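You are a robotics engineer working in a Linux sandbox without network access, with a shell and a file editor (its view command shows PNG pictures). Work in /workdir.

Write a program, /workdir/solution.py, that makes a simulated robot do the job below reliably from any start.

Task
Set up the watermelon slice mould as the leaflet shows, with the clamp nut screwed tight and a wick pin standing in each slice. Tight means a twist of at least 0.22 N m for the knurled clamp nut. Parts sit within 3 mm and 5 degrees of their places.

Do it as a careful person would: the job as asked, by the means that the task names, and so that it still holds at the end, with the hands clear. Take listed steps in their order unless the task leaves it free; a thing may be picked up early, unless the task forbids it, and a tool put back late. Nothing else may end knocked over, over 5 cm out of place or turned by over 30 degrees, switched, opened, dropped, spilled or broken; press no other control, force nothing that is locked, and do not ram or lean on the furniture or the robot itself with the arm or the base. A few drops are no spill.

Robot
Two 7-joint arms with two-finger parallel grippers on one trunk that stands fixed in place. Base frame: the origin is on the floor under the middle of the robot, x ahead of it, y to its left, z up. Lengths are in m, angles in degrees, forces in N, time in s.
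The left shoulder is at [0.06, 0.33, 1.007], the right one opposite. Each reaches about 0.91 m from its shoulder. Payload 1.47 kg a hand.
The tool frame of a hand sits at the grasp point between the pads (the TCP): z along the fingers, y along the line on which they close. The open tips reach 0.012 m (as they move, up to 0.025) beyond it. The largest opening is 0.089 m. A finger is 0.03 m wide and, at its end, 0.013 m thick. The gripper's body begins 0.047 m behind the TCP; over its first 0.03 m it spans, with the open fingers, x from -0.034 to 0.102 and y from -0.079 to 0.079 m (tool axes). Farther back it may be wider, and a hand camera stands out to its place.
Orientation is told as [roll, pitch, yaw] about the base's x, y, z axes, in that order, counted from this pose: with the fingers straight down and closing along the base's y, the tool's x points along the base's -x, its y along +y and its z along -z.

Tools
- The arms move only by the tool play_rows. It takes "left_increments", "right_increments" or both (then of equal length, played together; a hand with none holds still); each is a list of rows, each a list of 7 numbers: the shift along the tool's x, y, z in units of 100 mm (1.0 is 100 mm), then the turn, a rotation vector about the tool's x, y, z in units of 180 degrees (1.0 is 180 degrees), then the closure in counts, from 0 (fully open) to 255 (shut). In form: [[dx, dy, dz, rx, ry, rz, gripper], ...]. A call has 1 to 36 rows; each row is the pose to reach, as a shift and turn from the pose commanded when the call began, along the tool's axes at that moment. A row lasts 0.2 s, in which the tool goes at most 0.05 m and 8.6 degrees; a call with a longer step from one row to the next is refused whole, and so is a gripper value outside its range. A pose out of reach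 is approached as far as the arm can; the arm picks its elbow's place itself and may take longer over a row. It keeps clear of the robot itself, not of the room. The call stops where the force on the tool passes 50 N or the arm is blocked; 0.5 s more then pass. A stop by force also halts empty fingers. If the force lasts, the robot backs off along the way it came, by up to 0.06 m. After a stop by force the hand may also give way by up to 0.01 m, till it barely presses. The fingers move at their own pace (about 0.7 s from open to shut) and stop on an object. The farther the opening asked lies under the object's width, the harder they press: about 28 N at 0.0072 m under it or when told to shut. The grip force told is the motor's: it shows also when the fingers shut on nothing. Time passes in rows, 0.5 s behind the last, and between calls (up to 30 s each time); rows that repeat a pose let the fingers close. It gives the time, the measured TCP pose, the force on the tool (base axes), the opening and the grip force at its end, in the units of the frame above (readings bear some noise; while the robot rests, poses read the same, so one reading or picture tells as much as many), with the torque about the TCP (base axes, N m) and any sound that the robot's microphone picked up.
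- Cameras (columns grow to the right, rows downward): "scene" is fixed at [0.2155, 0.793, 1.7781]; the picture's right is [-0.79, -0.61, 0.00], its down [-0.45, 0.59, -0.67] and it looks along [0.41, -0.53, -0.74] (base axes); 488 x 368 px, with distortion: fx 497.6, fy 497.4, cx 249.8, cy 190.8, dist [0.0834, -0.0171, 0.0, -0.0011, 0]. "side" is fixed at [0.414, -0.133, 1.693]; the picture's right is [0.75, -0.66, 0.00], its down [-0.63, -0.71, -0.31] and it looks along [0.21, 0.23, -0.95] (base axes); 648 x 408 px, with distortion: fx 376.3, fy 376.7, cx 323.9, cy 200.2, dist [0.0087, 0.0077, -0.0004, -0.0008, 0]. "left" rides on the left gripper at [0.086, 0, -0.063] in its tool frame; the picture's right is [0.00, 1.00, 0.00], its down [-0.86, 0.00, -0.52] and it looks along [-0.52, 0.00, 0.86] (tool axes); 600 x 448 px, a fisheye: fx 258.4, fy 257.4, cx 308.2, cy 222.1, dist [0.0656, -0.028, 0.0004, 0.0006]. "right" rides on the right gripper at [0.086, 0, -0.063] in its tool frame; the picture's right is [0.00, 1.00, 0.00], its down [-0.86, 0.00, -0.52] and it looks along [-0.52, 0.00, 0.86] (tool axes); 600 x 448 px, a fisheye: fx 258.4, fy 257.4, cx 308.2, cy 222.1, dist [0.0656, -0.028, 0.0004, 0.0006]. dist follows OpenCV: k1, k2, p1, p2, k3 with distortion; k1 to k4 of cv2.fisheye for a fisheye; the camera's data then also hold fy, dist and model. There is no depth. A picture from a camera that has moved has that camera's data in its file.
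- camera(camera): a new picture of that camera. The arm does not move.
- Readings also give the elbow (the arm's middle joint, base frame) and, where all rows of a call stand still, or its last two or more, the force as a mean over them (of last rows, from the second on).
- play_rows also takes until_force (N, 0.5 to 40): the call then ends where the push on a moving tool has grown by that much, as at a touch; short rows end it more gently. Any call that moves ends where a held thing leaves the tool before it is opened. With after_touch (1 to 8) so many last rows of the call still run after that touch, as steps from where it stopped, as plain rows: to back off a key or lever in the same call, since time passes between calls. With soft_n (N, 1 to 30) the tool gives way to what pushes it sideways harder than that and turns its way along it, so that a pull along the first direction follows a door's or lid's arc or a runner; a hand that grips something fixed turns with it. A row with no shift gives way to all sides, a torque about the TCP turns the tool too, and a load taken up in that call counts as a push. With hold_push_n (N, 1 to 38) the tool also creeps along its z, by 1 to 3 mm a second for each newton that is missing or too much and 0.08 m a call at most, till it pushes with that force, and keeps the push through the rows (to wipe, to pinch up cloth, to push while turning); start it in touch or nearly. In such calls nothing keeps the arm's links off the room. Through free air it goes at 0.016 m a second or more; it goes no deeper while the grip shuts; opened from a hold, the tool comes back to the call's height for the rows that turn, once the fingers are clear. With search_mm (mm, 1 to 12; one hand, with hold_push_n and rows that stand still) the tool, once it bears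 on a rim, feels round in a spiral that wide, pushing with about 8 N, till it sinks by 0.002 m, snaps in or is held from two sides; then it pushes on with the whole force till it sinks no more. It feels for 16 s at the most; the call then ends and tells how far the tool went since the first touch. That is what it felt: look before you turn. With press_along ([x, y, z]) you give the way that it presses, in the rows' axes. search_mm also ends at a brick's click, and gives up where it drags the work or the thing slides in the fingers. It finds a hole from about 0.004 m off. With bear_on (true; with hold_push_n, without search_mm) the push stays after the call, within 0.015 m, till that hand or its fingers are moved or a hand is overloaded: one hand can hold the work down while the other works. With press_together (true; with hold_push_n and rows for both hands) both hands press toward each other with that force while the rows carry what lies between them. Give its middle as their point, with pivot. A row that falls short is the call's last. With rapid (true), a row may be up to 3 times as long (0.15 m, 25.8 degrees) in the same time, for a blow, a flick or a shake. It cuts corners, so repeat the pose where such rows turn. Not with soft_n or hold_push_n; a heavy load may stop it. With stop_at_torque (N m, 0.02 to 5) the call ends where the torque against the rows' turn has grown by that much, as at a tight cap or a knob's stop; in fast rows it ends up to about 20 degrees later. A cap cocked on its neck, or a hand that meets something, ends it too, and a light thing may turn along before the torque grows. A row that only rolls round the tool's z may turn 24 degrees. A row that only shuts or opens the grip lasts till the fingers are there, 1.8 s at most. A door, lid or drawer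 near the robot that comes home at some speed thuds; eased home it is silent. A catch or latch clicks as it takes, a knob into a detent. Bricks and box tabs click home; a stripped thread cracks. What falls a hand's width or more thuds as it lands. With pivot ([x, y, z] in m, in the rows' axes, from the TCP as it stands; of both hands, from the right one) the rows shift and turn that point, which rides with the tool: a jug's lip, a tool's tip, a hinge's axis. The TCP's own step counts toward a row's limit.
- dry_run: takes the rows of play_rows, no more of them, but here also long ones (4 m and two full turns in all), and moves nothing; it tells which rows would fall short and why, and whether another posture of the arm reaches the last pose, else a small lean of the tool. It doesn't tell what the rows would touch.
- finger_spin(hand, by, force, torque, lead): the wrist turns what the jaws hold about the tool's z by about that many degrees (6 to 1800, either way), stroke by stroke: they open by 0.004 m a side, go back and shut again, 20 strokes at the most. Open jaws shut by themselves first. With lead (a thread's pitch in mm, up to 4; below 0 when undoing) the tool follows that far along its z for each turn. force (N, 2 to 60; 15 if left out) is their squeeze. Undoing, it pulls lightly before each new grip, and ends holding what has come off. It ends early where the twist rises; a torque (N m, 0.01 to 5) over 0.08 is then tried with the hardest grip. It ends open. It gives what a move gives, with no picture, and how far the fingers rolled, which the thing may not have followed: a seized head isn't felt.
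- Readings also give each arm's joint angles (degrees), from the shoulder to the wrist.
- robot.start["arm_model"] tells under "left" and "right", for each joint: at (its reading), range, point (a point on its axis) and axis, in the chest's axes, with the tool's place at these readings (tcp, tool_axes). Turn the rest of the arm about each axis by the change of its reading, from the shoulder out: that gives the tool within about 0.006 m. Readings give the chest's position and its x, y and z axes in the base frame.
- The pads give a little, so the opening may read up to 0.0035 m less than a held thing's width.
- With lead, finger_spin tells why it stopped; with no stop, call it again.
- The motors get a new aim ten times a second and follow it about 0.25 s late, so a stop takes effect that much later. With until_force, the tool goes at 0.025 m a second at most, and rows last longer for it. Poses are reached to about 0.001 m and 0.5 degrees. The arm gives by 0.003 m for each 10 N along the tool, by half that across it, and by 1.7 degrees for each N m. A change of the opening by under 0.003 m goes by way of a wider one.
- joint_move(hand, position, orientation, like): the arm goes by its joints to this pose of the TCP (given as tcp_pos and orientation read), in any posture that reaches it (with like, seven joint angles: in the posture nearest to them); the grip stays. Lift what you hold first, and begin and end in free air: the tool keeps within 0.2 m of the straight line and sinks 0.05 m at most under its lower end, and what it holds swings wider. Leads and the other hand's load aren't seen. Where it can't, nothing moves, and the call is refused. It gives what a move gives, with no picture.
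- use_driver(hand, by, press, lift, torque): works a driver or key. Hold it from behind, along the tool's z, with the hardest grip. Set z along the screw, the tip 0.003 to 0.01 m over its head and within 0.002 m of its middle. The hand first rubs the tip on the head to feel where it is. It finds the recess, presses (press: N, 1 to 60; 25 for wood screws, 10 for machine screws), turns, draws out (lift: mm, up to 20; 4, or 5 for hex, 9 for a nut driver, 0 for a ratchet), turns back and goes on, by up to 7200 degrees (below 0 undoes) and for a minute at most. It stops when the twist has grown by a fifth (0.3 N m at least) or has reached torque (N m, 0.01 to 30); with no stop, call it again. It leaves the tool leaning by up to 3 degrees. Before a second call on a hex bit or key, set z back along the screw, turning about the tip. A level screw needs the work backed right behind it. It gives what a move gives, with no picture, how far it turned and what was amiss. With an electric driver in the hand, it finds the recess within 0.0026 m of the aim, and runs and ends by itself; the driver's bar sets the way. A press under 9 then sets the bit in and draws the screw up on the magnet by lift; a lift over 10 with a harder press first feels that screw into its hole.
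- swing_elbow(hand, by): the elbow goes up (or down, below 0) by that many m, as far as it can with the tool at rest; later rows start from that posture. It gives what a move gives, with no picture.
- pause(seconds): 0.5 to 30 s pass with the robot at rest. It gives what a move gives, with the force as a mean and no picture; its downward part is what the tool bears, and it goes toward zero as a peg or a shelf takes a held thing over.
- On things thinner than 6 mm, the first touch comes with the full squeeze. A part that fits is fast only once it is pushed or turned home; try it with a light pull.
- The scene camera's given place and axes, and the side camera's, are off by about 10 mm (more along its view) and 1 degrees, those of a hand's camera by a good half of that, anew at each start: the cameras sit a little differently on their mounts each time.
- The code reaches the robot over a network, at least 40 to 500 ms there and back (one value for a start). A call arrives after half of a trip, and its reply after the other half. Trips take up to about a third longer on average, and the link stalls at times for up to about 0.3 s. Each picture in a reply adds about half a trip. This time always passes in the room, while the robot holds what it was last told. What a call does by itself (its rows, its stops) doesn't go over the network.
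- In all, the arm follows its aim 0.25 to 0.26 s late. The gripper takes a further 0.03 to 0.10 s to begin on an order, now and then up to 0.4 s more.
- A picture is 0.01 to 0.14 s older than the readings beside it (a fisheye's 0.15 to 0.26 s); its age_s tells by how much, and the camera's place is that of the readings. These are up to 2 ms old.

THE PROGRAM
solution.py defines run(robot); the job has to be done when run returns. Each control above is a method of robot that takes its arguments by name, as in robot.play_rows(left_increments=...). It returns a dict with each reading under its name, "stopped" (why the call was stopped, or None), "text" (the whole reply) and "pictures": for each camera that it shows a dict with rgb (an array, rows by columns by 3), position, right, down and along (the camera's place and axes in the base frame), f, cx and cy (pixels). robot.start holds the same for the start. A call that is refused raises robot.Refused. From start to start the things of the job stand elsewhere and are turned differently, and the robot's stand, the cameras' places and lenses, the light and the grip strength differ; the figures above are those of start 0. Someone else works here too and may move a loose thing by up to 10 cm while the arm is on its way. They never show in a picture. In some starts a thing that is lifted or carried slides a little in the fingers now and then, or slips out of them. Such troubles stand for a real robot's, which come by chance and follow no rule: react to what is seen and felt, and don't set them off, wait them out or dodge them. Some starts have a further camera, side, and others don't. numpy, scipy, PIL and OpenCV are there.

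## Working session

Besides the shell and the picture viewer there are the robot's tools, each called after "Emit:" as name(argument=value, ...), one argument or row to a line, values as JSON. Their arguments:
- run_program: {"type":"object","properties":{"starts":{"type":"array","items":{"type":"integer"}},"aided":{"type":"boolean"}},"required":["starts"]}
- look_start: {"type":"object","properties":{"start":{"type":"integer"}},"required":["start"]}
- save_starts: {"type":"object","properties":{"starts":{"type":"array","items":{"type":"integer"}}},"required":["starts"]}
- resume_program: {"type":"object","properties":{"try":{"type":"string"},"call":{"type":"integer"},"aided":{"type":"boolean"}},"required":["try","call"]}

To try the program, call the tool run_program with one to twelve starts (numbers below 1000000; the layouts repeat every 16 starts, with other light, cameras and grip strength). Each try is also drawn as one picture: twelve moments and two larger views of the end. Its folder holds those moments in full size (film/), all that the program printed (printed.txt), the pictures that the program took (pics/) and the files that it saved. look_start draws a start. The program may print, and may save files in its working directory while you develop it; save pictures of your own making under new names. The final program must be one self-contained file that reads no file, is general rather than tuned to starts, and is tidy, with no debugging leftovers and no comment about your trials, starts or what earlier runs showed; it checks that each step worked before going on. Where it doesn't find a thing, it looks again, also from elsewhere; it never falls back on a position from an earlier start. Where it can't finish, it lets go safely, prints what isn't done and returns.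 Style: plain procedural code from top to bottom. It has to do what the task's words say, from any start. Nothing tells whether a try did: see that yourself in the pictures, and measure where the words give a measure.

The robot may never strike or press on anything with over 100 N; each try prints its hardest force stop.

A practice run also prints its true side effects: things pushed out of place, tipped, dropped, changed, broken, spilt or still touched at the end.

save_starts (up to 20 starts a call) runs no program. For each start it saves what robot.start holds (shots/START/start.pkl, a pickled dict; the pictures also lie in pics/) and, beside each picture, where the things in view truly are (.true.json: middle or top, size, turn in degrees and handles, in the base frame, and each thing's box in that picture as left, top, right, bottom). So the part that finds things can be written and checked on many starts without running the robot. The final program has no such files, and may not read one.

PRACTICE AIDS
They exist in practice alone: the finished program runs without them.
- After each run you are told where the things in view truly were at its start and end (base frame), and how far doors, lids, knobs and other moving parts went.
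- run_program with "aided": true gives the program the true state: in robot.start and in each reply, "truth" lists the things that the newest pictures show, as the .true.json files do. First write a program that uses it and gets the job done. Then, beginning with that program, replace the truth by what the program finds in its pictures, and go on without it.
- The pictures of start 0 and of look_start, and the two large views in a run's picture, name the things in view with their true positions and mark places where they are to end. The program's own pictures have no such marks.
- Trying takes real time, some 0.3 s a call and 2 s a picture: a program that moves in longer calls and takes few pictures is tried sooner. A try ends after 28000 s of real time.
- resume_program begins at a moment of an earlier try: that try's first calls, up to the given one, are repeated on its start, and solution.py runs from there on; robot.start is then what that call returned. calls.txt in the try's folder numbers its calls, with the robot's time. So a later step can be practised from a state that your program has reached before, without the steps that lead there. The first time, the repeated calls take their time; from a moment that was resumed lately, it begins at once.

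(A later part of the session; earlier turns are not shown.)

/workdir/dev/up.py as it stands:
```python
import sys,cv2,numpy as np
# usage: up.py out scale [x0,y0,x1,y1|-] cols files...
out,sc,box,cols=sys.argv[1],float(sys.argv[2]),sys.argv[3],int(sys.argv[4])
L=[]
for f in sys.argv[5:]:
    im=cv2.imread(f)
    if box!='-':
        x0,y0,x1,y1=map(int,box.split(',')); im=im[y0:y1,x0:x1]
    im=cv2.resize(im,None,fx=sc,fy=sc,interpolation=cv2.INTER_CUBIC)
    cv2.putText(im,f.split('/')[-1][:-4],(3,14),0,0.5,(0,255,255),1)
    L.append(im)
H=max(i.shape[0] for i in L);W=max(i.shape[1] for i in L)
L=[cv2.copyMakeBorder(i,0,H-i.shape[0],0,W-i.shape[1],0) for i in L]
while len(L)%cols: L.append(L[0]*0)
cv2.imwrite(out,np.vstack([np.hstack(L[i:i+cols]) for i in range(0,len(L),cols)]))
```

```bash
cd /workdir; ls -la --time-style=full-iso runs/014_start*/ | grep -E "calls|log.pkl|film.png|runs"; grep -v "^at \|^lift\|^shut" runs/014_start27/printed.txt | sed -e 's/np.float64//g' -e 's/\["stopped in row \([0-9]*\).*as was asked.*/TOUCH \1/' | cut -c1-230 | head -130
```

```text
runs/014_start16/:
-rw-r--r--  1 agent agent     1230 1970-01-01 00:00:00.000000000 +0000 calls.txt
-rw-r--r--  1 agent agent  1431821 1970-01-01 00:00:00.000000000 +0000 film.png
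-rw-r--r--  1 agent agent 22014422 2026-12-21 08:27:23.626404695 +0000 log.pkl
runs/014_start17/:
-rw-r--r--  1 agent agent     1239 1970-01-01 00:00:00.000000000 +0000 calls.txt
-rw-r--r--  1 agent agent  1401043 1970-01-01 00:00:00.000000000 +0000 film.png
-rw-r--r--  1 agent agent 20676149 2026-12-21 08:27:45.470404695 +0000 log.pkl
runs/014_start27/:
-rw-r--r--  1 agent agent     4976 1970-01-01 00:00:00.000000000 +0000 calls.txt
-rw-r--r--  1 agent agent  1454713 1970-01-01 00:00:00.000000000 +0000 film.png
-rw-r--r--  1 agent agent 60880728 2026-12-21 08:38:05.742404695 +0000 log.pkl
survey 0.8227935 [0.736 0.086 0.79 ]
cal t 16.7 [0.6834 0.1094 0.8717] [-20.4  13.  122.1] err [ 1.6  0.9 -0.4] F [0.2, -0.4, -0.4] M [-0.04, 0.0, 0.02] w 0.0889 0.2 []
    0.81 [0.7405 0.0785 0.8   ] 0.0 120 [0 1 2 3 4 5]
cal t 21.9 [0.6848 0.0544 0.9716] [  0.1  19.9 211.5] err [-0.2 -0.2  0.2] F [0.0, 0.2, -0.9] M [0.03, 0.03, 0.01] w 0.0889 0.0 []
    0.86 [0.733 0.089 0.795] -1.5 120 [0 1 2 3 4 5]
cal t 24.9 [0.6439 0.0299 0.8563] [  0.   50.2 211.7] err [-0.6  0.2 -0.3] F [0.3, -0.5, -0.4] M [0.04, 0.01, 0.01] w 0.0889 0.1 []
    0.87 [0.7285 0.086  0.795 ] -1.0 120 [0 1 2 3 4 5]
cal t 28.4 [0.6922 0.0594 0.8633] [ -0.1  13.  211.6] err [-0.3  0.2  0.1] F [-0.4, 0.4, 0.2] M [-0.05, -0.04, 0.01] w 0.0889 0.0 []
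    0.86 [0.7345 0.089  0.795 ] -1.5 120 [0 1 2 3 4 5]
cal t 33.8 [0.7314 0.0278 0.8725] [ 20.2  12.9 301. ] err [-0.3  0.3  0.4] F [-0.6, 0.3, -0.6] M [-0.02, -0.02, -0.02] w 0.0889 0.0 []
    0.84 [0.724  0.0785 0.79  ] -1.5 120 [0 1 2 3 4 5]
cal t 44.0 [0.743  0.1336 0.8786] [-4.1 12.4 74.2] err [ 0.6 -0.7  0.2] F [0.2, -0.8, -0.5] M [0.03, -0.04, 0.02] w 0.0887 0.0 []
    0.87 [0.7405 0.0785 0.79  ] -0.5 120 [0 1 2 3 4 5]
cal t 48.4 [0.7043 0.0979 0.9788] [ -0.2  11.9 160.3] err [0.4 0.3 0.8] F [0.2, 0.4, -0.3] M [-0.01, 0.02, 0.01] w 0.0887 0.1 []
    0.86 [0.7375 0.086  0.79  ] -1.5 120 [0 1 2 3 4 5]
cal t 52.1 [0.6351 0.1221 0.8559] [ -0.3  50.  159.9] err [ 0.2 -0.4 -0.7] F [0.5, 0.2, -0.4] M [0.0, 0.02, -0.02] w 0.0887 0.2 []
    0.87 [0.7345 0.086  0.79  ] -0.5 120 [0 1 3 4]
cal t 55.8 [0.698  0.0993 0.8689] [  0.    4.8 160.2] err [ 0.  -0.4 -0.7] F [0.0, -0.4, 0.6] M [0.0, -0.02, 0.03] w 0.0887 0.0 []
    0.85 [0.7375 0.0845 0.79  ] -1.5 120 [0 1 2 4 5]
cal t 60.8 [0.6978 0.0493 0.8764] [ 12.2  12.7 247.8] err [-0.8  0.4  0.3] F [-0.4, 0.0, 0.5] M [0.01, 0.03, 0.03] w 0.0887 0.0 []
    0.84 [0.73  0.083 0.79 ] -1.0 120 [0 1 2 3 4 5]
calibration [  1.0615   4.8489   2.0457  -4.2166   5.9917 -12.3611  -4.7727   6.5292   6.5871  -0.8314  11.1057 -11.7268 735.0142  79.9742 785.8737   5.3955   0.4994]
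core {'cost': (1.1695805958666863), 'hand': 'left', 'tilt': 10, 'grip': array([0.   , 0.   , 0.015]), 'pick': (192.0), 'place': (180.30913662891666), 'clear': ((0.0095), (0.015))}
    truth core [0.677, 0.306, 0.755] yaw -18.0 tilt 0 in tool [-0.4  0.  22.3]
    truth core [0.677, 0.307, 0.829] yaw -18.0 tilt 0 in tool [ 0.  -0.4 22.3]
hover t 75.2 [0.7316 0.0805 0.8419] [ -0.1   9.9 180.3] err [-0.1  0.5 -1. ] F [-0.4, -0.1, 0.2] M [0.03, 0.01, 0.01] w 0.0335 27.4 []
    truth core [0.735, 0.081, 0.82] yaw -29.0 tilt 0 in tool [-0.4 -0.4 22.2]
    pan [735.3146  79.7639   4.975 ] 88 [0 1 4 5] [[0.735, 0.08, 0.768]]
down t 81.9 [0.7317 0.0795 0.792 ] [ -0.1  10.  180.3] err [-0.3 -0.2  0. ] F [-0.4, 0.8, 0.5] M [-0.01, -0.02, 0.01] w 0.0335 27.7 TOUCH 20
    truth core [0.735, 0.08, 0.77] yaw -29.0 tilt 0 in tool [-0.6 -0.4 22.2]
    truth core [0.735, 0.08, 0.77] yaw -29.0 tilt 0 in tool [-10.    0.   75.9]
    pan [735.5164  79.8465   4.3454] 95 [0 1 4 5] [[0.735, 0.08, 0.768]]
divider {'cost': (18.417483091814518), 'hand': 'left', 'tilt': 17, 'grip': array([0.   , 0.   , 0.015]), 'pick': (180.2489713193801), 'place': (450.2489713193801), 'clear': ((0.0041), (0.0072))}
    truth divider [0.755, 0.205, 0.763] yaw 0.0 tilt 0 in tool [-3.   0.2 25.7]
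    truth divider [0.756, 0.205, 0.837] yaw 0.0 tilt 0 in tool [-3.   0.2 26.4]
hover t 97.6 [0.7354 0.0408 0.8429] [-0.1 17.  90.3] err [-0.3 -1.2 -0.6] F [0.4, -0.3, -0.4] M [-0.02, 0.01, 0.02] w 0.0024 24.5 []
    truth divider [0.736, 0.036, 0.818] yaw -90.0 tilt 0 in tool [-2.7 -0.5 25.2]
    pan [734.4849  79.444    3.7093] 63 [3 4 5] [[0.735, 0.08, 0.768]]
down t 103.5 [0.7346 0.0415 0.8033] [-0.1 16.9 90.3] err [-0.  -0.1  0. ] F [-0.2, 0.1, 0.7] M [0.05, 0.01, 0.03] w 0.0024 23.9 TOUCH 16
    truth divider [0.735, 0.037, 0.778] yaw -90.0 tilt 0 in tool [-3.  -0.3 25.5]
    truth divider [0.735, 0.037, 0.778] yaw -90.0 tilt 0 in tool [-18.8   0.9  79.2]
    pan [734.375   79.6202   3.9967] 67 [3 4 5] [[0.735, 0.08, 0.768]]
divider {'cost': (11.78633194091801), 'hand': 'left', 'tilt': 17, 'grip': array([0.   , 0.   , 0.015]), 'pick': (180.22899363829225), 'place': (510.22899363829225), 'clear': ((0.0041), (0.0072))}
    truth divider [0.755, 0.24, 0.763] yaw 0.0 tilt 0 in tool [-1.8  0.6 26.7]
    truth divider [0.755, 0.24, 0.838] yaw 0.0 tilt 0 in tool [-1.9  0.2 27.8]
hover t 119.6 [0.768  0.0618 0.8448] [  0.   17.2 150.3] err [0.9 0.9 0.7] F [-0.2, -0.4, 0.6] M [-0.03, -0.03, -0.02] w 0.0024 25.0 []
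    truth divider [0.773, 0.059, 0.818] yaw -30.0 tilt 0 in tool [-2.5 -0.  27.3]
    pan [735.2698  79.3479   2.7201] 65 [0 4 5] [[0.735, 0.08, 0.768]]
down t 122.8 [0.7685 0.0604 0.8359] [  0.   17.1 150.3] err [ 0.5 -0.2  0. ] F [-0.7, -0.4, -0.1] M [0.01, 0.02, 0.02] w 0.0024 24.8 TOUCH 4
    truth divider [0.774, 0.057, 0.809] yaw -30.0 tilt 0 in tool [-1.7  0.2 27.6]
!! blocked 0.0317913978322617
down t 129.4 [0.767  0.0612 0.8042] [  0.   17.1 150.3] err [ 0.7 -0.3  0. ] F [-0.9, 0.8, -0.1] M [0.0, 0.02, -0.01] w 0.0024 24.4 TOUCH 16
    truth divider [0.772, 0.058, 0.778] yaw -30.0 tilt 0 in tool [-2.   0.3 26.8]
    truth divider [0.772, 0.058, 0.778] yaw -30.0 tilt 0 in tool [-17.6  -0.2  79.1]
    pan [735.3616  79.4192   3.285 ] 70 [0 4 5] [[0.735, 0.08, 0.768]]
divider {'cost': (15.651917900496066), 'hand': 'left', 'tilt': 17, 'grip': array([0.   , 0.   , 0.015]), 'pick': (180.18821393446896), 'place': (210.18821393446896), 'clear': ((0.0041), (0.0072))}
    truth divider [0.755, 0.277, 0.763] yaw 0.0 tilt 0 in tool [-3.1 -0.5 27.2]
    truth divider [0.755, 0.276, 0.836] yaw 0.0 tilt 0 in tool [-2.8  0.9 26.6]
hover t 144.5 [0.7676 0.1001 0.8447] [ -0.2  17.  210.1] err [-0.4  1.7 -0.2] F [-0.3, -0.2, -1.6] M [0.0, 0.01, 0.01] w 0.0024 24.8 []
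    truth divider [0.772, 0.103, 0.818] yaw 30.0 tilt 0 in tool [-2.8 -0.2 27.1]
    pan [735.6348  80.1298   3.498 ] 65 [0 1 5] [[0.735, 0.08, 0.768]]
down t 147.9 [0.7683 0.0988 0.8336] [ -0.2  17.  210.1] err [ 0.  -0.3  0. ] F [0.3, 0.9, -0.1] M [0.0, -0.01, -0.02] w 0.0024 24.9 TOUCH 5
    truth divider [0.772, 0.101, 0.807] yaw 30.0 tilt 0 in tool [-3.7  0.  26.7]
!! blocked 0.02869996055113999
down t 154.4 [0.7668 0.0984 0.8049] [ -0.2  17.  210.1] err [0.2 0.3 2. ] F [-0.6, 0.4, 2.6] M [0.02, -0.02, -0.03] w 0.0024 24.2 []
    truth divider [0.771, 0.101, 0.778] yaw 30.0 tilt 0 in tool [-3.1 -0.  27.2]
    truth divider [0.771, 0.101, 0.778] yaw 30.0 tilt 0 in tool [-19.2  -0.2  78.5]
    pan [735.7979  79.8233   3.5235] 69 [0 1 5] [[0.735, 0.08, 0.768]]
divider {'cost': (9.525216701625105), 'hand': 'left', 'tilt': 3, 'grip': array([0.   , 0.   , 0.015]), 'pick': (180.20188025401316), 'place': (90.20188025401318), 'clear': ((0.0072), (0.0091))}
    truth divider [0.755, 0.313, 0.763] yaw 0.0 tilt 0 in tool [-1.1 -0.1 28. ]
    truth divider [0.755, 0.314, 0.838] yaw 0.0 tilt 0 in tool [-0.8 -0.5 27.6]
hover t 170.7 [0.7351 0.1225 0.8457] [ 0.1  3.  90.4] err [-0.5 -0.2 -0.3] F [-0.2, -0.5, -1.3] M [0.02, -0.02, -0.02] w 0.0025 24.8 []
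    truth divider [0.735, 0.122, 0.818] yaw -90.0 tilt 0 in tool [-1.   0.1 27.7]
    pan [734.9376  79.7795   4.5305] 106 [0 2 3 4 5] [[0.735, 0.08, 0.768]]
down t 176.2 [0.7349 0.123  0.8059] [ 0.   3.  90.4] err [0.2 0.3 1.9] F [-0.1, 0.1, 2.3] M [0.03, 0.04, 0.04] w 0.0025 24.7 []
    truth divider [0.735, 0.123, 0.778] yaw -90.0 tilt 0 in tool [-1.5 -0.1 27.9]
    truth divider [0.735, 0.123, 0.778] yaw -90.0 tilt 0 in tool [-4.4  0.4 80.9]
    pan [734.9355  79.786    4.6848] 106 [0 2 3 4 5] [[0.735, 0.08, 0.768]]
divider {'cost': (5.444159261056499), 'hand': 'left', 'tilt': 3, 'grip': array([0.   , 0.   , 0.015]), 'pick': (180.26842000687034), 'place': (210.26842000687034), 'clear': ((0.0072), (0.0091))}
    truth divider [0.755, 0.349, 0.763] yaw 0.0 tilt 0 in tool [ 1.4 -0.4 26.9]
    truth divider [0.754, 0.349, 0.838] yaw 0.0 tilt 0 in tool [ 1.1  0.  27.5]
hover t 192.8 [0.6955 0.0565 0.8467] [ -0.1   3.  210.1] err [-1.5 -1.1  1.9] F [0.3, 0.8, -0.8] M [-0.03, 0.03, -0.02] w 0.0023 25.0 []
    truth divider [0.698, 0.058, 0.819] yaw 30.0 tilt 0 in tool [ 1.5  0.  27.8]
    pan [735.3139  80.1606   3.9676] 108 [0 1 2 4 5] [[0.735, 0.08, 0.768]]
down t 196.2 [0.6969 0.0575 0.834 ] [ -0.1   3.  210.1] err [-0.4 -0.5  0. ] F [-0.5, -0.2, -0.3] M [-0.01, -0.02, 0.0] w 0.0023 24.3 TOUCH 5
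    truth divider [0.699, 0.059, 0.807] yaw 30.0 tilt 0 in tool [ 1.2 -0.2 27.1]
!! blocked 0.029200000000000004
down t 202.3 [0.6958 0.0574 0.8048] [  0.    3.1 210.2] err [0.2 0.4 2. ] F [0.8, -0.2, 2.2] M [0.01, 0.02, -0.03] w 0.0023 24.4 []
    truth divider [0.698, 0.059, 0.778] yaw 30.0 tilt 0 in tool [ 1.3 -0.3 26.9]
    truth divider [0.698, 0.059, 0.778] yaw 30.0 tilt 0 in tool [-1.7  0.9 79.3]
    pan [735.1875  80.2824   4.8899] 106 [0 1 2 4 5] [[0.735, 0.08, 0.768]]
divider {'cost': (3.419713891947393), 'hand': 'left', 'tilt': 3, 'grip': array([0.   , 0.   , 0.015]), 'pick': (180.28017037969371), 'place': (150.28017037969371), 'clear': ((0.0072), (0.0091))}
    truth divider [0.755, 0.385, 0.763] yaw 0.0 tilt 0 in tool [-0.   0.3 26.9]
    truth divider [0.756, 0.386, 0.838] yaw 1.0 tilt 0 in tool [-0.   0.1 27.3]
hover t 218.7 [0.6991 0.104  0.8445] [ -0.1   3.  150.3] err [ 0.9  2.6 -0.4] F [0.0, -0.4, 0.5] M [-0.01, 0.0, 0.0] w 0.0024 24.9 []
    truth divider [0.7, 0.103, 0.818] yaw -30.0 tilt 0 in tool [-0.1  0.5 26.5]
    pan [735.2534  80.0166   4.2912] 107 [0 1 3 4 5] [[0.735, 0.08, 0.768]]
down t 222.0 [0.6985 0.1013 0.8359] [ -0.1   3.  150.3] err [0.2 0.1 0. ] F [-1.2, 0.0, -0.2] M [0.04, -0.01, 0.03] w 0.0024 24.9 TOUCH 4
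    truth divider [0.7, 0.101, 0.809] yaw -30.0 tilt 0 in tool [ 0.  -0.4 26.9]
!! blocked 0.030999771251511987
down t 228.7 [0.6965 0.102  0.8051] [ -0.1   3.1 150.3] err [-0.  -0.1  0. ] F [1.0, -1.1, 1.7] M [-0.02, -0.02, -0.03] w 0.0024 24.8 TOUCH 16
    truth divider [0.698, 0.101, 0.778] yaw -30.0 tilt 0 in tool [ 0.3  0.2 27.2]
    truth divider [0.698, 0.101, 0.778] yaw -30.0 tilt 0 in tool [-1.6 -0.  83.4]
    pan [735.3546  79.8401   3.4978] 107 [0 1 3 4 5] [[0.735, 0.08, 0.768]]
nut {'cost': (5.560509419388747), 'hand': 'left', 'tilt': 31, 'grip': array([0.   , 0.   , 0.017]), 'pick': np.int64(165), 'place': (180.20040665565537), 'clear': ((0.0088), (0.0077))}
    truth nut [0.859, 0.178, 0.758] yaw 153.0 tilt 0 in tool [-6.   0.  27.5]
    truth nut [0.86, 0.178, 0.832] yaw 153.0 tilt 0 in tool [-6.5 -0.4 27.8]
hover t 244.2 [0.7261 0.0807 0.853 ] [ -0.1  31.  180.3] err [-0.2  0.9  1.5] F [0.5, -0.7, 0.5] M [-0.02, 0.03, 0.0] w 0.0318 27.6 []
    truth nut [0.735, 0.081, 0.826] yaw 169.0 tilt 0 in tool [-6.3 -0.2 27.7]
    pan [735.5791  79.6735   3.4618] 69 [0 1 4 5] [[0.735, 0.08, 0.768]]
down t 247.6 [0.726  0.0799 0.8389] [  0.   31.  180.3] err [-0.5  0.3  0. ] F [-0.3, -0.3, -0.4] M [0.0, 0.03, 0.03] w 0.0318 27.5 TOUCH 5
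    truth nut [0.735, 0.08, 0.812] yaw 169.0 tilt 0 in tool [-6.1 -0.1 27.7]
    truth nut [0.735, 0.08, 0.812] yaw 169.0 tilt 0 in tool [-35.4   0.4  75. ]
    pan [735.8014  79.3593   2.9576] 90 [0 4 5] [[0.735, 0.08, 0.768]]
over nut t 255.8 [0.7355 0.0799 0.8417] [  0.    1.1 159.7] err [-0.3  0.5  0.8] F [0.1, 0.7, 0.1] M [-0.02, -0.01, -0.01] w 0.0465 0.0 []
spin t 320.5 [0.7378 0.0828 0.8401] [-0.1 -1.  -0.8] err [0. 0. 0.] F [0.4, -0.8, 0.3] M [0.03, -0.01, 0.0] w 0.0478 0.1 ['fingers rolled: 1060.0', 'strokes: 7']
[15.0, 68.1, 17.1, 32.9, -16.4, 79.3, -156.4] {'name': 'knurled clamp nut', 'centre': [0.737, 0.082, 0.809], 'size': [0.038, 0.038, 0.038], 'yaw': -172.0, 'tilt': 0, 'foot_top_z': [0.79, 0.828]}
spin t 382.8 [0.7382 0.0838 0.8377] [-1.1 -0.4 56.7] err [0. 0. 0.] F [0.5, 0.1, -0.1] M [0.0, -0.02, -0.01] w 0.0478 0.0 ['fingers rolled: 844.0', 'strokes: 6']
[15.9, 67.1, 13.0, 34.7, -12.4, 77.9, -99.9] {'name': 'knurled clamp nut', 'centre': [0.736, 0.085, 0.806], 'size': [0.038, 0.038, 0.038], 'yaw': 64.0, 'tilt': 0, 'foot_top_z': [0.787, 0.825]}
spin t 416.6 [0.7371 0.0866 0.8383] [ -0.3   1.  159.5] err [0. 0. 0.] F [0.0, 0.2, 0.0] M [-0.01, 0.01, -0.02] w 0.0478 0.1 ['fingers rolled: 244.0', 'strokes: 4', 'stopped: the twist at the wrist rose to the torque asked for']
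[20.1, 65.0, -0.7, 37.7, 0.4, 76.2, -0.7] {'name': 'knurled clamp nut', 'centre': [0.739, 0.086, 0.805], 'size': [0.038, 0.038, 0.038], 'yaw': 169.0, 'tilt': 0, 'foot_top_z': [0.786, 0.824]}
    pan [739.4593  85.3549   2.9576] 117 [] [[0.739, 0.086, 0.768]]
pin {'cost': (19.319052197186004), 'hand': 'left', 'tilt': 31, 'grip': array([-0.008,  0.   ,  0.019]), 'pick': np.int64(150), 'place': (135.16945702667542), 'clear': ((0.0141), (0.0021))}
    truth pin [0.745, -0.079, 0.769] yaw 0.0 tilt 3 in tool [-22.4   1.3  39.6]
    truth pin [0.749, -0.074, 0.84] yaw 0.0 tilt 3 in tool [-22.3   0.5  40. ]
hover t 434.2 [0.7569 0.127  0.8363] [ -0.2  31.  135.2] err [-0.5  1.6 -1.1] F [-0.2, 0.1, 0.4] M [0.04, 0.01, 0.01] w 0.0121 27.8 []
    truth pin [0.758, 0.126, 0.791] yaw -15.0 tilt 2 in tool [-22.1   0.1  39.6]
    pan [739.3665  84.7815   2.9576] 75 [] [[0.739, 0.086, 0.768]]
!! TROUBLE pin [-1.5597  5.8193 -0.5672] [-1.3329  5.3861 -1.0184] {'name': 'wick pin', 'centre': [0.758, 0.126, 0.791], 'size': [0.012, 0.012, 0.06], 'yaw': -15.0, 'tilt': 2, 'foot_top_z': [0.761, 0.821]} None
down t 437.9 [0.7623 0.1284 0.8293] [ -0.2  31.  135.2] err [0.1 0.9 0. ] F [-0.1, -0.8, 0.2] M [0.01, 0.0, -0.01] w 0.0121 28.3 TOUCH 4
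```

```bash
cd /workdir; sed -e 's/np.float64//g' -e 's/"stopped in row \([0-9]*\).*as was asked.*/TOUCH \1/' runs/014_start17/printed.txt | cut -c1-400 | head -42; head -12 runs/014_start17/calls.txt
```

```text
survey 0.7738534 [0.637 0.032 0.805]
!! stop travel ['stops so far: 2, the hardest at 56 N', 'stopped in row 3 (right hand): the force on the tool passed its limit at 56 N (the readings are from after the stop); the commanded pose is now the measured one'] stopped in row 3 (right hand): the force on the tool passed its limit at 56 N (the readings are from after the stop); the commanded pose is now the measured one
cal t 12.7 [ 0.3827 -0.4997  1.0668] [-3.1  0.1 64.5] err [0. 0. 0.] F [-4.1, 2.0, 0.2] M [-0.31, -0.32, -0.42] w 0.0885 0.1 ['stops so far: 2, the hardest at 56 N', 'stopped in row 3 (right hand): the force on the tool passed its limit at 56 N (the readings are from after the stop); the commanded pose is now the measured one']
    0.09 [0.61   0.0005 0.78  ] 5.0 0 []
cal t 20.3 [0.6086 0.0148 0.9933] [ -0.1  12.  212. ] err [0.5 0.9 0.3] F [-0.4, -0.8, 0.1] M [0.01, 0.01, 0.0] w 0.0885 0.0 ['stops so far: 2, the hardest at 56 N']
    0.85 [0.6385 0.029  0.795 ] -1.0 120 [0 1 2 3 4 5]
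cal t 24.2 [ 0.547  -0.0245  0.8699] [  0.3  49.8 212.4] err [ 1.   0.6 -1.7] F [-0.2, -0.2, -0.6] M [0.0, 0.01, -0.02] w 0.0885 0.0 ['stops so far: 2, the hardest at 56 N']
    0.85 [0.6355 0.026  0.79  ] 1.0 120 [0 1 2 4 5]
cal t 28.2 [0.6022 0.0111 0.8835] [ -0.1   5.2 212. ] err [-0.6  0.6 -1.1] F [-0.6, 0.4, 0.7] M [0.0, 0.02, 0.02] w 0.0885 0.1 ['stops so far: 2, the hardest at 56 N']
    0.81 [0.6385 0.029  0.79  ] -2.0 120 [0 1 2 3 4 5]
cal t 33.4 [ 0.6426 -0.0197  0.8906] [ 12.2  12.6 299.8] err [-0.6  0.6 -0.5] F [-0.3, 0.2, -0.3] M [-0.01, -0.03, -0.02] w 0.0885 0.0 ['stops so far: 2, the hardest at 56 N']
    0.83 [0.6355 0.032  0.795 ] 0.0 120 [0 1 2 3 4 5]
cal t 43.4 [0.6518 0.0747 0.8907] [ 0.1 12.3 67.7] err [-3.3 -1.5 -3.2] F [0.5, 0.3, -0.4] M [-0.01, 0.02, 0.01] w 0.0885 0.1 ['stops so far: 2, the hardest at 56 N']
    0.87 [0.631  0.0275 0.79  ] -1.0 120 [0 1 2 3 4 5]
cal t 48.1 [0.6042 0.0465 0.9904] [  0.3  11.8 152.7] err [-2.5 -1.1 -2.6] F [0.9, 0.2, -0.8] M [-0.01, 0.03, -0.03] w 0.0885 0.1 ['stops so far: 2, the hardest at 56 N']
    0.86 [0.637 0.026 0.79 ] -1.5 120 [0 1 2 3 4 5]
cal t 52.0 [0.5377 0.0785 0.8689] [  0.   49.9 152.5] err [-3.8 -2.8 -2.7] F [0.0, -0.5, 0.0] M [0.01, 0.02, -0.02] w 0.0885 0.1 ['stops so far: 2, the hardest at 56 N']
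    0.85 [0.6325 0.0275 0.795 ] -0.5 120 [0 1 2 3 4]
cal t 56.0 [0.5989 0.05   0.8821] [  0.    5.1 152.6] err [-2.2 -0.6 -2.5] F [0.9, 0.4, -0.8] M [-0.04, -0.01, -0.01] w 0.0885 0.1 ['stops so far: 2, the hardest at 56 N']
    0.86 [0.637 0.026 0.79 ] -0.5 120 [0 1 2 3 4 5]
cal t 61.2 [ 0.5925 -0.0003  0.8891] [ 12.4  12.6 240.2] err [-2.6 -0.4 -2. ] F [0.6, -1.2, -0.4] M [0.0, 0.0, 0.0] w 0.0885 0.1 ['stops so far: 2, the hardest at 56 N']
    0.86 [0.6385 0.032  0.79  ] -1.5 120 [0 1 2 3 4 5]
calibration [ -2.8637  -4.4877   2.9987  -6.9938   5.2033   4.2187  -2.7687  -2.5861   5.3485   0.213   -2.5467   1.326  634.8692  30.1496 785.7348  -5.6437   0.1088]
core {'cost': (1.1998142805346286), 'hand': 'left', 'tilt': 10, 'grip': array([0.   , 0.   , 0.015]), 'pick': (180.0), 'place': (179.6766371307099), 'clear': ((0.0105), (0.015))}
at t 70.8 [0.6349 0.416  0.7641] [  0.    9.6 179.8] err [-2.5 -2.  -3.7] F [0.2, -0.2, 0.1] M [0.0, -0.01, 0.0] w 0.0542 0.0 ['stops so far: 2, the hardest at 56 N']
shut t 72.7 [0.6349 0.416  0.7643] [  0.    9.6 179.9] err [-2.5 -2.  -3.5] F [-0.2, 0.7, -0.4] M [-0.01, 0.0, 0.02] w 0.0336 27.7 ['stops so far: 2, the hardest at 56 N']
    truth core [0.64, 0.416, 0.746] yaw -90.0 tilt 0 in tool [ 2.  -0.  18.9]
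lift t 74.3 [0.6351 0.4175 0.8466] [  0.    9.6 179.9] err [-2.3 -0.5 -4.9] F [-1.1, 0.4, -1.1] M [0.01, 0.02, -0.01] w 0.0336 27.8 ['stops so far: 2, the hardest at 56 N']
    truth core [0.64, 0.417, 0.828] yaw -90.0 tilt 0 in tool [ 1.7  0.5 19.2]
hover t 78.2 [0.6276 0.0294 0.8362] [  0.1   9.7 179.5] err [-1.9 -0.8 -2.8] F [-0.1, -0.1, -0.7] M [0.01, -0.01, 0.0] w 0.0336 27.7 ['stops so far: 2, the hardest at 56 N']
    truth core [0.633, 0.03, 0.818] yaw -90.0 tilt 0 in tool [ 2.3 -0.7 18.8]
    pan [634.9192  29.9931  -5.2595] 87 [0 1 4 5] [[0.635, 0.03, 0.768]]
down t 82.2 [0.6278 0.0289 0.8192] [  0.1   9.7 179.5] err [-1.8 -1.1  0. ] F [1.5, 0.1, 0.6] M [0.04, 0.01, -0.01] w 0.0336 27.9 ['stops so far: 2, the hardest at 56 N', TOUCH 7
    truth core [0.633, 0.029, 0.801] yaw -90.0 tilt 0 in tool [ 2.1 -0.2 18.8]
!! blocked 0.03120156871203672
down t 87.0 [0.6257 0.0274 0.8312] [  0.1   9.7 179.5] err [-1.9 -2.6  0. ] F [-0.2, 0.8, 0.7] M [0.01, 0.03, 0.01] w 0.0336 27.5 ['stops so far: 2, the hardest at 56 N', TOUCH 4
    truth core [0.631, 0.028, 0.813] yaw -90.0 tilt 0 in tool [ 2.2 -0.7 18.8]
!! blocked 0.04320156871203673
down t 93.8 [0.6294 0.0299 0.7987] [  0.    9.7 179.5] err [-2.2 -0.1  0. ] F [2.5, 2.3, -0.2] M [0.0, 0.0, 0.02] w 0.0336 27.7 ['stops so far: 2, the hardest at 56 N', TOUCH 17
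    truth core [0.635, 0.03, 0.781] yaw -90.0 tilt 0 in tool [ 2.5 -0.1 18.4]
!! blocked 0.010701568712036647
down t 100.0 [0.6279 0.0261 0.8311] [  0.1   9.7 179.5] err [-1.7 -1.9  0. ] F [-0.6, -0.6, 0.7] M [0.02, -0.02, -0.01] w 0.0336 27.7 ['stops so far: 2, the hardest at 56 N', TOUCH 4
1 2.2 s joint_move
2 6.6 s joint_move
3 7.8 s play_rows
4 8.2 s camera
5 11.4 s play_rows
6 12.7 s play_rows
7 13.0 s camera
8 15.1 s joint_move
9 20.3 s play_rows
10 20.6 s camera
11 24.2 s play_rows
12 24.6 s camera
```

```bash
cd /workdir; python3 - <<'EOF'
import pickle
L=pickle.load(open('runs/014_start17/log.pkl','rb'))
for tag,r in L[:9]:
    print(tag,r.get('time'),r.get('stopped'),[l for l in r['text'].split('\n') if not l.startswith(('left_','right_','time','chest'))])
    for h in('left','right'): print('   ',r.get(h+'_tcp_pos'),r.get(h+'_orientation'),r.get(h+'_joint angles'),r.get(h+'_elbow'))
import glob
for k in list(range(20))+[27,34,43,50,100,101,102,103,104,105,106,107,108,109,110]:
    s=pickle.load(open(f'shots/{k}/start.pkl','rb')); print(k,s['left_tcp_pos'],s['left_joint angles'],s['right_tcp_pos'],s['right_joint angles'])
EOF
ls runs/014_start17/film; python3 dev/up.py v/a.png 1 - 3 runs/014_start17/pics/000_scene.png $(ls runs/014_start17/pics/0[01]*.png | grep -v 000_ | head -2) $(ls runs/014_start16/pics/*.png | tail -3)
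```

```text
start 0.0 None []
    [0.3851, 0.2568, 1.0962] [0.0, 0.0, 0.0] [59.5, -35.2, -32.6, 121.2, -18.1, 89.5, -148.0] [0.018, 0.4572, 1.274]
    [0.2938, -0.5078, 1.0792] [0.0, 0.0, 0.0] [-75.0, -41.3, 25.1, 129.7, 16.3, 88.9, 124.0] [0.0395, -0.1727, 1.2572]
jmove 2.2 stopped (right hand): the force on the tool passed its limit at 50 N (the readings are from after the stop); the commanded pose is now the measured one ['stops so far: 1, the hardest at 50 N', 'stopped (right hand): the force on the tool passed its limit at 50 N (the readings are from after the stop); the commanded pose is now the measured one']
    [0.3851, 0.2568, 1.0962] [0.0, 0.0, 0.0] [59.5, -35.2, -32.6, 121.2, -18.1, 89.5, -148.0] [0.018, 0.4572, 1.274]
    [0.3694, -0.4912, 1.0706] [-1.2, -2.0, 71.9] [-49.8, -27.2, 16.2, 124.8, 9.7, 81.1, 71.3] [0.0146, -0.2507, 1.2925]
jmove 6.6 None ['stops so far: 1, the hardest at 50 N']
    [0.5598, 0.1203, 1.0004] [0.0, 35.0, 165.0] [41.6, -6.7, -18.6, 132.8, -19.4, 19.8, 23.8] [0.0855, 0.3312, 1.305]
    [0.37, -0.4912, 1.0712] [-1.5, -2.0, 71.7] [-49.9, -27.4, 16.2, 124.9, 9.8, 80.9, 71.4] [0.0131, -0.2514, 1.2882]
move 7.8 None ["left joints allow a turn about the tool's z of: [230.0, -150.0]", 'stops so far: 1, the hardest at 50 N']
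    [0.5598, 0.1204, 1.0006] [-0.1, 35.0, 164.9] [41.7, -6.7, -18.6, 132.8, -19.4, 19.8, 23.7] [0.0801, 0.3309, 1.3037]
    [0.37, -0.4912, 1.0712] [-1.5, -2.0, 71.7] [-49.9, -27.4, 16.2, 124.9, 9.8, 80.9, 71.4] [0.0131, -0.2514, 1.2882]
snap survey None None ['taken']
    None None None None
    None None None None
go 11.4 None ["left joints allow a turn about the tool's z of: [210.0, -180.0]", 'stops so far: 1, the hardest at 50 N']
    [0.4988, 0.3992, 0.9973] [0.1, 0.3, 179.9] [33.3, -8.2, -40.2, 118.7, -5.6, 67.3, -4.6] [0.0764, 0.3578, 1.3036]
    [0.3699, -0.4912, 1.0711] [-1.5, -1.9, 71.7] [-49.9, -27.4, 16.2, 124.9, 9.8, 80.9, 71.4] [0.0131, -0.2514, 1.2882]
travel 12.7 stopped in row 3 (right hand): the force on the tool passed its limit at 56 N (the readings are from after the stop); the commanded pose is now the measured one ["right joints allow a turn about the tool's z of: [160.0, -270.0]", 'stops so far: 2, the hardest at 56 N', 'stopped in row 3 (right hand): the force on the tool passed its limit at 56 N (the readings are from after the stop); the commanded pose is now the measured one']
    [0.499, 0.3989, 0.9973] [0.1, -0.2, 179.9] [33.4, -7.6, -40.3, 118.2, -5.2, 67.9, -4.9] [0.0793, 0.3586, 1.3008]
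    [0.3827, -0.4997, 1.0668] [-3.1, 0.1, 64.5] [-51.1, -26.5, 18.4, 125.1, 8.7, 77.2, 79.5] [0.0196, -0.2522, 1.2932]
snap cal None None ['taken']
    None None None None
    None None None None
jmove 15.1 None ['stops so far: 2, the hardest at 56 N']
    [0.4992, 0.3989, 0.9973] [0.1, -0.2, 179.9] [33.4, -7.6, -40.3, 118.2, -5.2, 67.9, -4.9] [0.0793, 0.3586, 1.3008]
    [0.3824, -0.4995, 1.0664] [-3.2, 0.0, 64.3] [-29.9, -25.1, 1.6, 125.5, 0.9, 76.3, 87.1] [-0.0081, -0.2905, 1.2961]
0 [0.3838, 0.2585, 1.0961] [59.4, -35.6, -32.6, 121.4, -18.2, 89.7, -148.0] [0.3841, -0.0769, 1.0776] [43.6, -13.2, -5.0, 112.6, -1.1, 80.5, -141.0]
1 [0.4099, 0.215, 1.0708] [37.2, -22.4, -15.4, 121.1, -5.9, 80.7, -156.1] [0.294, -0.5078, 1.0036] [-43.4, -36.7, 4.9, 143.1, 3.1, 73.6, 139.7]
2 [0.3499, 0.6064, 1.0517] [-53.0, -15.5, 8.2, 118.8, 2.2, 76.5, 134.4] [0.4144, -0.2064, 1.0402] [80.1, -33.3, -47.6, 123.9, -24.3, 80.9, -138.2]
3 [0.3825, 0.2601, 1.0644] [81.2, -49.3, -44.6, 125.8, -32.4, 93.2, -133.6] [0.3798, -0.095, 1.0941] [46.2, -15.8, -8.4, 112.2, -2.3, 83.4, -141.5]
4 [0.3174, 0.6369, 1.0346] [-30.3, -15.9, -17.3, 121.4, -4.9, 73.9, 134.3] [0.4436, -0.1318, 1.046] [57.1, -10.5, -27.2, 113.9, -4.9, 75.5, -148.5]
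5 [0.4602, 0.2635, 1.056] [69.4, -24.1, -49.4, 116.5, -18.4, 80.2, -154.2] [0.2865, -0.5172, 0.9881] [-45.0, -36.4, 4.5, 145.5, 2.8, 70.9, 137.7]
6 [0.3405, 0.6162, 0.9972] [-42.1, -14.3, -3.1, 126.9, -0.8, 67.4, 135.2] [0.442, -0.1374, 1.065] [83.4, -16.5, -49.3, 111.3, -12.6, 79.8, -142.4]
7 [0.4667, 0.339, 0.9887] [-66.3, -25.5, 56.8, 125.9, 22.5, 70.2, 159.7] [0.4719, -0.1368, 1.0407] [28.4, -4.7, -3.1, 110.0, -0.3, 74.7, -154.6]
8 [0.4589, 0.2733, 0.9973] [60.1, -20.8, -46.0, 126.0, -15.9, 69.6, -158.4] [0.379, -0.0987, 1.0612] [49.8, -16.9, -11.9, 118.4, -3.5, 78.2, -140.8]
9 [0.4096, 0.2959, 1.0337] [29.3, -26.6, -19.4, 129.8, -8.8, 75.7, -166.0] [0.4459, -0.1232, 1.0199] [42.4, -7.9, -13.3, 116.6, -1.9, 71.1, -150.2]
10 [0.4887, 0.0948, 1.0171] [18.8, 2.1, 10.2, 106.2, -0.4, 71.7, -150.9] [0.3971, -0.2374, 1.0874] [76.8, -38.5, -42.5, 119.7, -24.9, 90.6, -139.1]
11 [0.3186, 0.6359, 1.0698] [-57.7, -15.4, 6.8, 115.8, 1.8, 79.4, 128.5] [0.3778, -0.1036, 1.0861] [50.1, -17.5, -12.2, 114.8, -3.7, 82.4, -141.1]
12 [0.4043, 0.2249, 1.0957] [42.4, -24.4, -19.7, 117.9, -8.0, 85.3, -155.0] [0.434, -0.16, 1.0188] [83.0, -21.8, -50.7, 121.4, -17.5, 73.6, -140.6]
13 [0.3749, 0.271, 1.0885] [82.0, -51.4, -42.6, 122.7, -32.4, 98.4, -133.2] [0.4565, -0.076, 0.9995] [27.1, -0.9, 5.5, 112.6, 0.1, 68.3, -147.4]
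14 [0.391, 0.2475, 1.0902] [69.8, -37.4, -38.7, 120.7, -22.3, 90.1, -142.7] [0.3863, -0.0644, 1.066] [37.9, -11.4, 1.1, 112.8, 0.2, 78.6, -141.0]
15 [0.3259, 0.6295, 1.0876] [-42.2, -15.1, -5.3, 112.8, -1.4, 82.3, 132.9] [0.3808, -0.0908, 1.0622] [45.1, -15.5, -7.3, 117.2, -2.0, 78.2, -141.5]
16 [0.3895, 0.2502, 1.0951] [34.6, -28.0, -15.6, 121.2, -7.3, 85.9, -158.7] [0.4424, -0.1365, 1.0289] [54.7, -10.8, -25.5, 117.1, -4.8, 72.7, -149.0]
17 [0.3851, 0.2568, 1.0962] [59.5, -35.2, -32.6, 121.2, -18.1, 89.5, -148.0] [0.2938, -0.5078, 1.0792] [-75.0, -41.3, 25.1, 129.7, 16.3, 88.9, 124.0]
18 [0.4196, 0.1948, 1.0744] [38.2, -19.1, -14.7, 117.9, -4.8, 80.7, -154.9] [0.4145, -0.206, 1.0406] [80.2, -33.2, -47.6, 123.7, -24.2, 80.9, -138.2]
19 [0.5034, 0.3357, 0.986] [-92.8, 33.1, 105.8, 118.1, -33.0, 74.8, -154.4] [0.4492, -0.1114, 1.0214] [33.4, -6.1, -3.9, 114.7, -0.4, 71.4, -150.3]
27 [0.3841, 0.2585, 1.0957] [58.2, -35.1, -31.9, 121.4, -17.7, 89.4, -148.6] [0.3644, -0.1432, 1.0883] [59.1, -25.5, -21.3, 119.7, -9.0, 84.4, -139.4]
34 [0.3499, 0.6064, 1.0932] [-53.1, -15.1, 8.1, 111.7, 2.1, 83.2, 134.4] [0.4223, -0.1898, 1.0373] [81.0, -29.1, -48.4, 122.3, -21.8, 78.8, -139.1]
43 [0.388, 0.2519, 1.0946] [83.2, -46.1, -43.9, 119.6, -30.3, 96.2, -134.2] [0.4491, -0.1123, 1.0369] [35.1, -6.5, -5.6, 112.6, -0.7, 73.9, -150.2]
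50 [0.3497, 0.6065, 1.0463] [-53.0, -15.4, 8.2, 119.7, 2.2, 75.6, 134.4] [0.2772, -0.5278, 1.03] [-44.6, -36.8, 1.8, 138.9, 1.1, 77.9, 136.6]
100 [0.5505, 0.3238, 1.0048] [106.5, -44.4, -81.3, 104.4, -44.0, 85.6, -147.2] [0.444, -0.1301, 1.0619] [56.2, -10.1, -26.1, 111.0, -4.5, 78.1, -148.6]
101 [0.3365, 0.6198, 0.9887] [-42.9, -14.0, -3.1, 128.0, -0.8, 66.0, 134.3] [0.4332, -0.1632, 0.9977] [83.0, -22.0, -51.9, 124.7, -18.3, 70.3, -140.4]
102 [0.3404, 0.616, 1.0076] [-42.1, -14.6, -3.1, 125.4, -0.8, 69.2, 135.2] [0.3766, -0.1073, 1.0909] [49.9, -18.0, -12.2, 114.5, -3.8, 83.2, -141.3]
103 [0.3863, 0.2545, 1.0801] [34.5, -29.3, -16.1, 124.5, -7.8, 83.8, -158.8] [0.4482, -0.1149, 0.9884] [32.0, -5.7, -2.9, 119.7, -0.3, 66.0, -150.8]
104 [0.4667, 0.2146, 0.9989] [80.0, -20.1, -57.1, 121.9, -17.8, 70.2, -149.3] [0.4437, -0.1315, 1.0542] [55.8, -10.3, -25.9, 112.5, -4.6, 76.8, -148.7]
105 [0.4604, 0.2707, 1.0169] [82.7, -34.2, -59.8, 121.7, -29.7, 78.8, -145.8] [0.443, -0.1341, 0.9975] [52.9, -9.5, -24.3, 121.2, -4.2, 67.5, -149.5]
106 [0.4835, 0.6251, 0.9913] [5.0, 10.7, -43.3, 103.1, 7.8, 69.3, 139.4] [0.4674, -0.2453, 1.0147] [89.9, -33.8, -63.4, 119.8, -30.5, 78.6, -142.4]
107 [0.3184, 0.6358, 1.0234] [-57.7, -15.1, 7.0, 123.2, 1.9, 71.8, 128.5] [0.4423, -0.1364, 1.008] [60.8, -10.9, -31.5, 120.0, -6.1, 69.4, -148.1]
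108 [0.4084, 0.2175, 1.0529] [37.3, -23.0, -15.9, 124.4, -6.3, 77.9, -156.1] [0.3777, -0.1033, 1.0899] [50.8, -17.4, -12.7, 114.1, -3.8, 83.0, -140.9]
109 [0.3701, 0.278, 1.0963] [46.8, -36.2, -25.5, 124.0, -14.7, 89.4, -154.1] [0.5231, -0.0751, 1.0455] [4.8, 10.8, 26.9, 92.0, -5.0, 78.3, -147.7]
110 [0.5064, 0.4099, 1.0663] [-53.7, -6.8, 40.9, 106.2, 4.5, 79.0, 166.1] [0.3775, -0.1037, 1.0811] [49.4, -17.6, -11.7, 115.8, -3.6, 81.5, -141.2]
00_0s.png
01_13s.png
02_20s.png
03_34s.png
04_48s.png
05_61s.png
06_63s.png
07_75s.png
08_85s.png
09_100s.png
10_106s.png
11_117s.png
```

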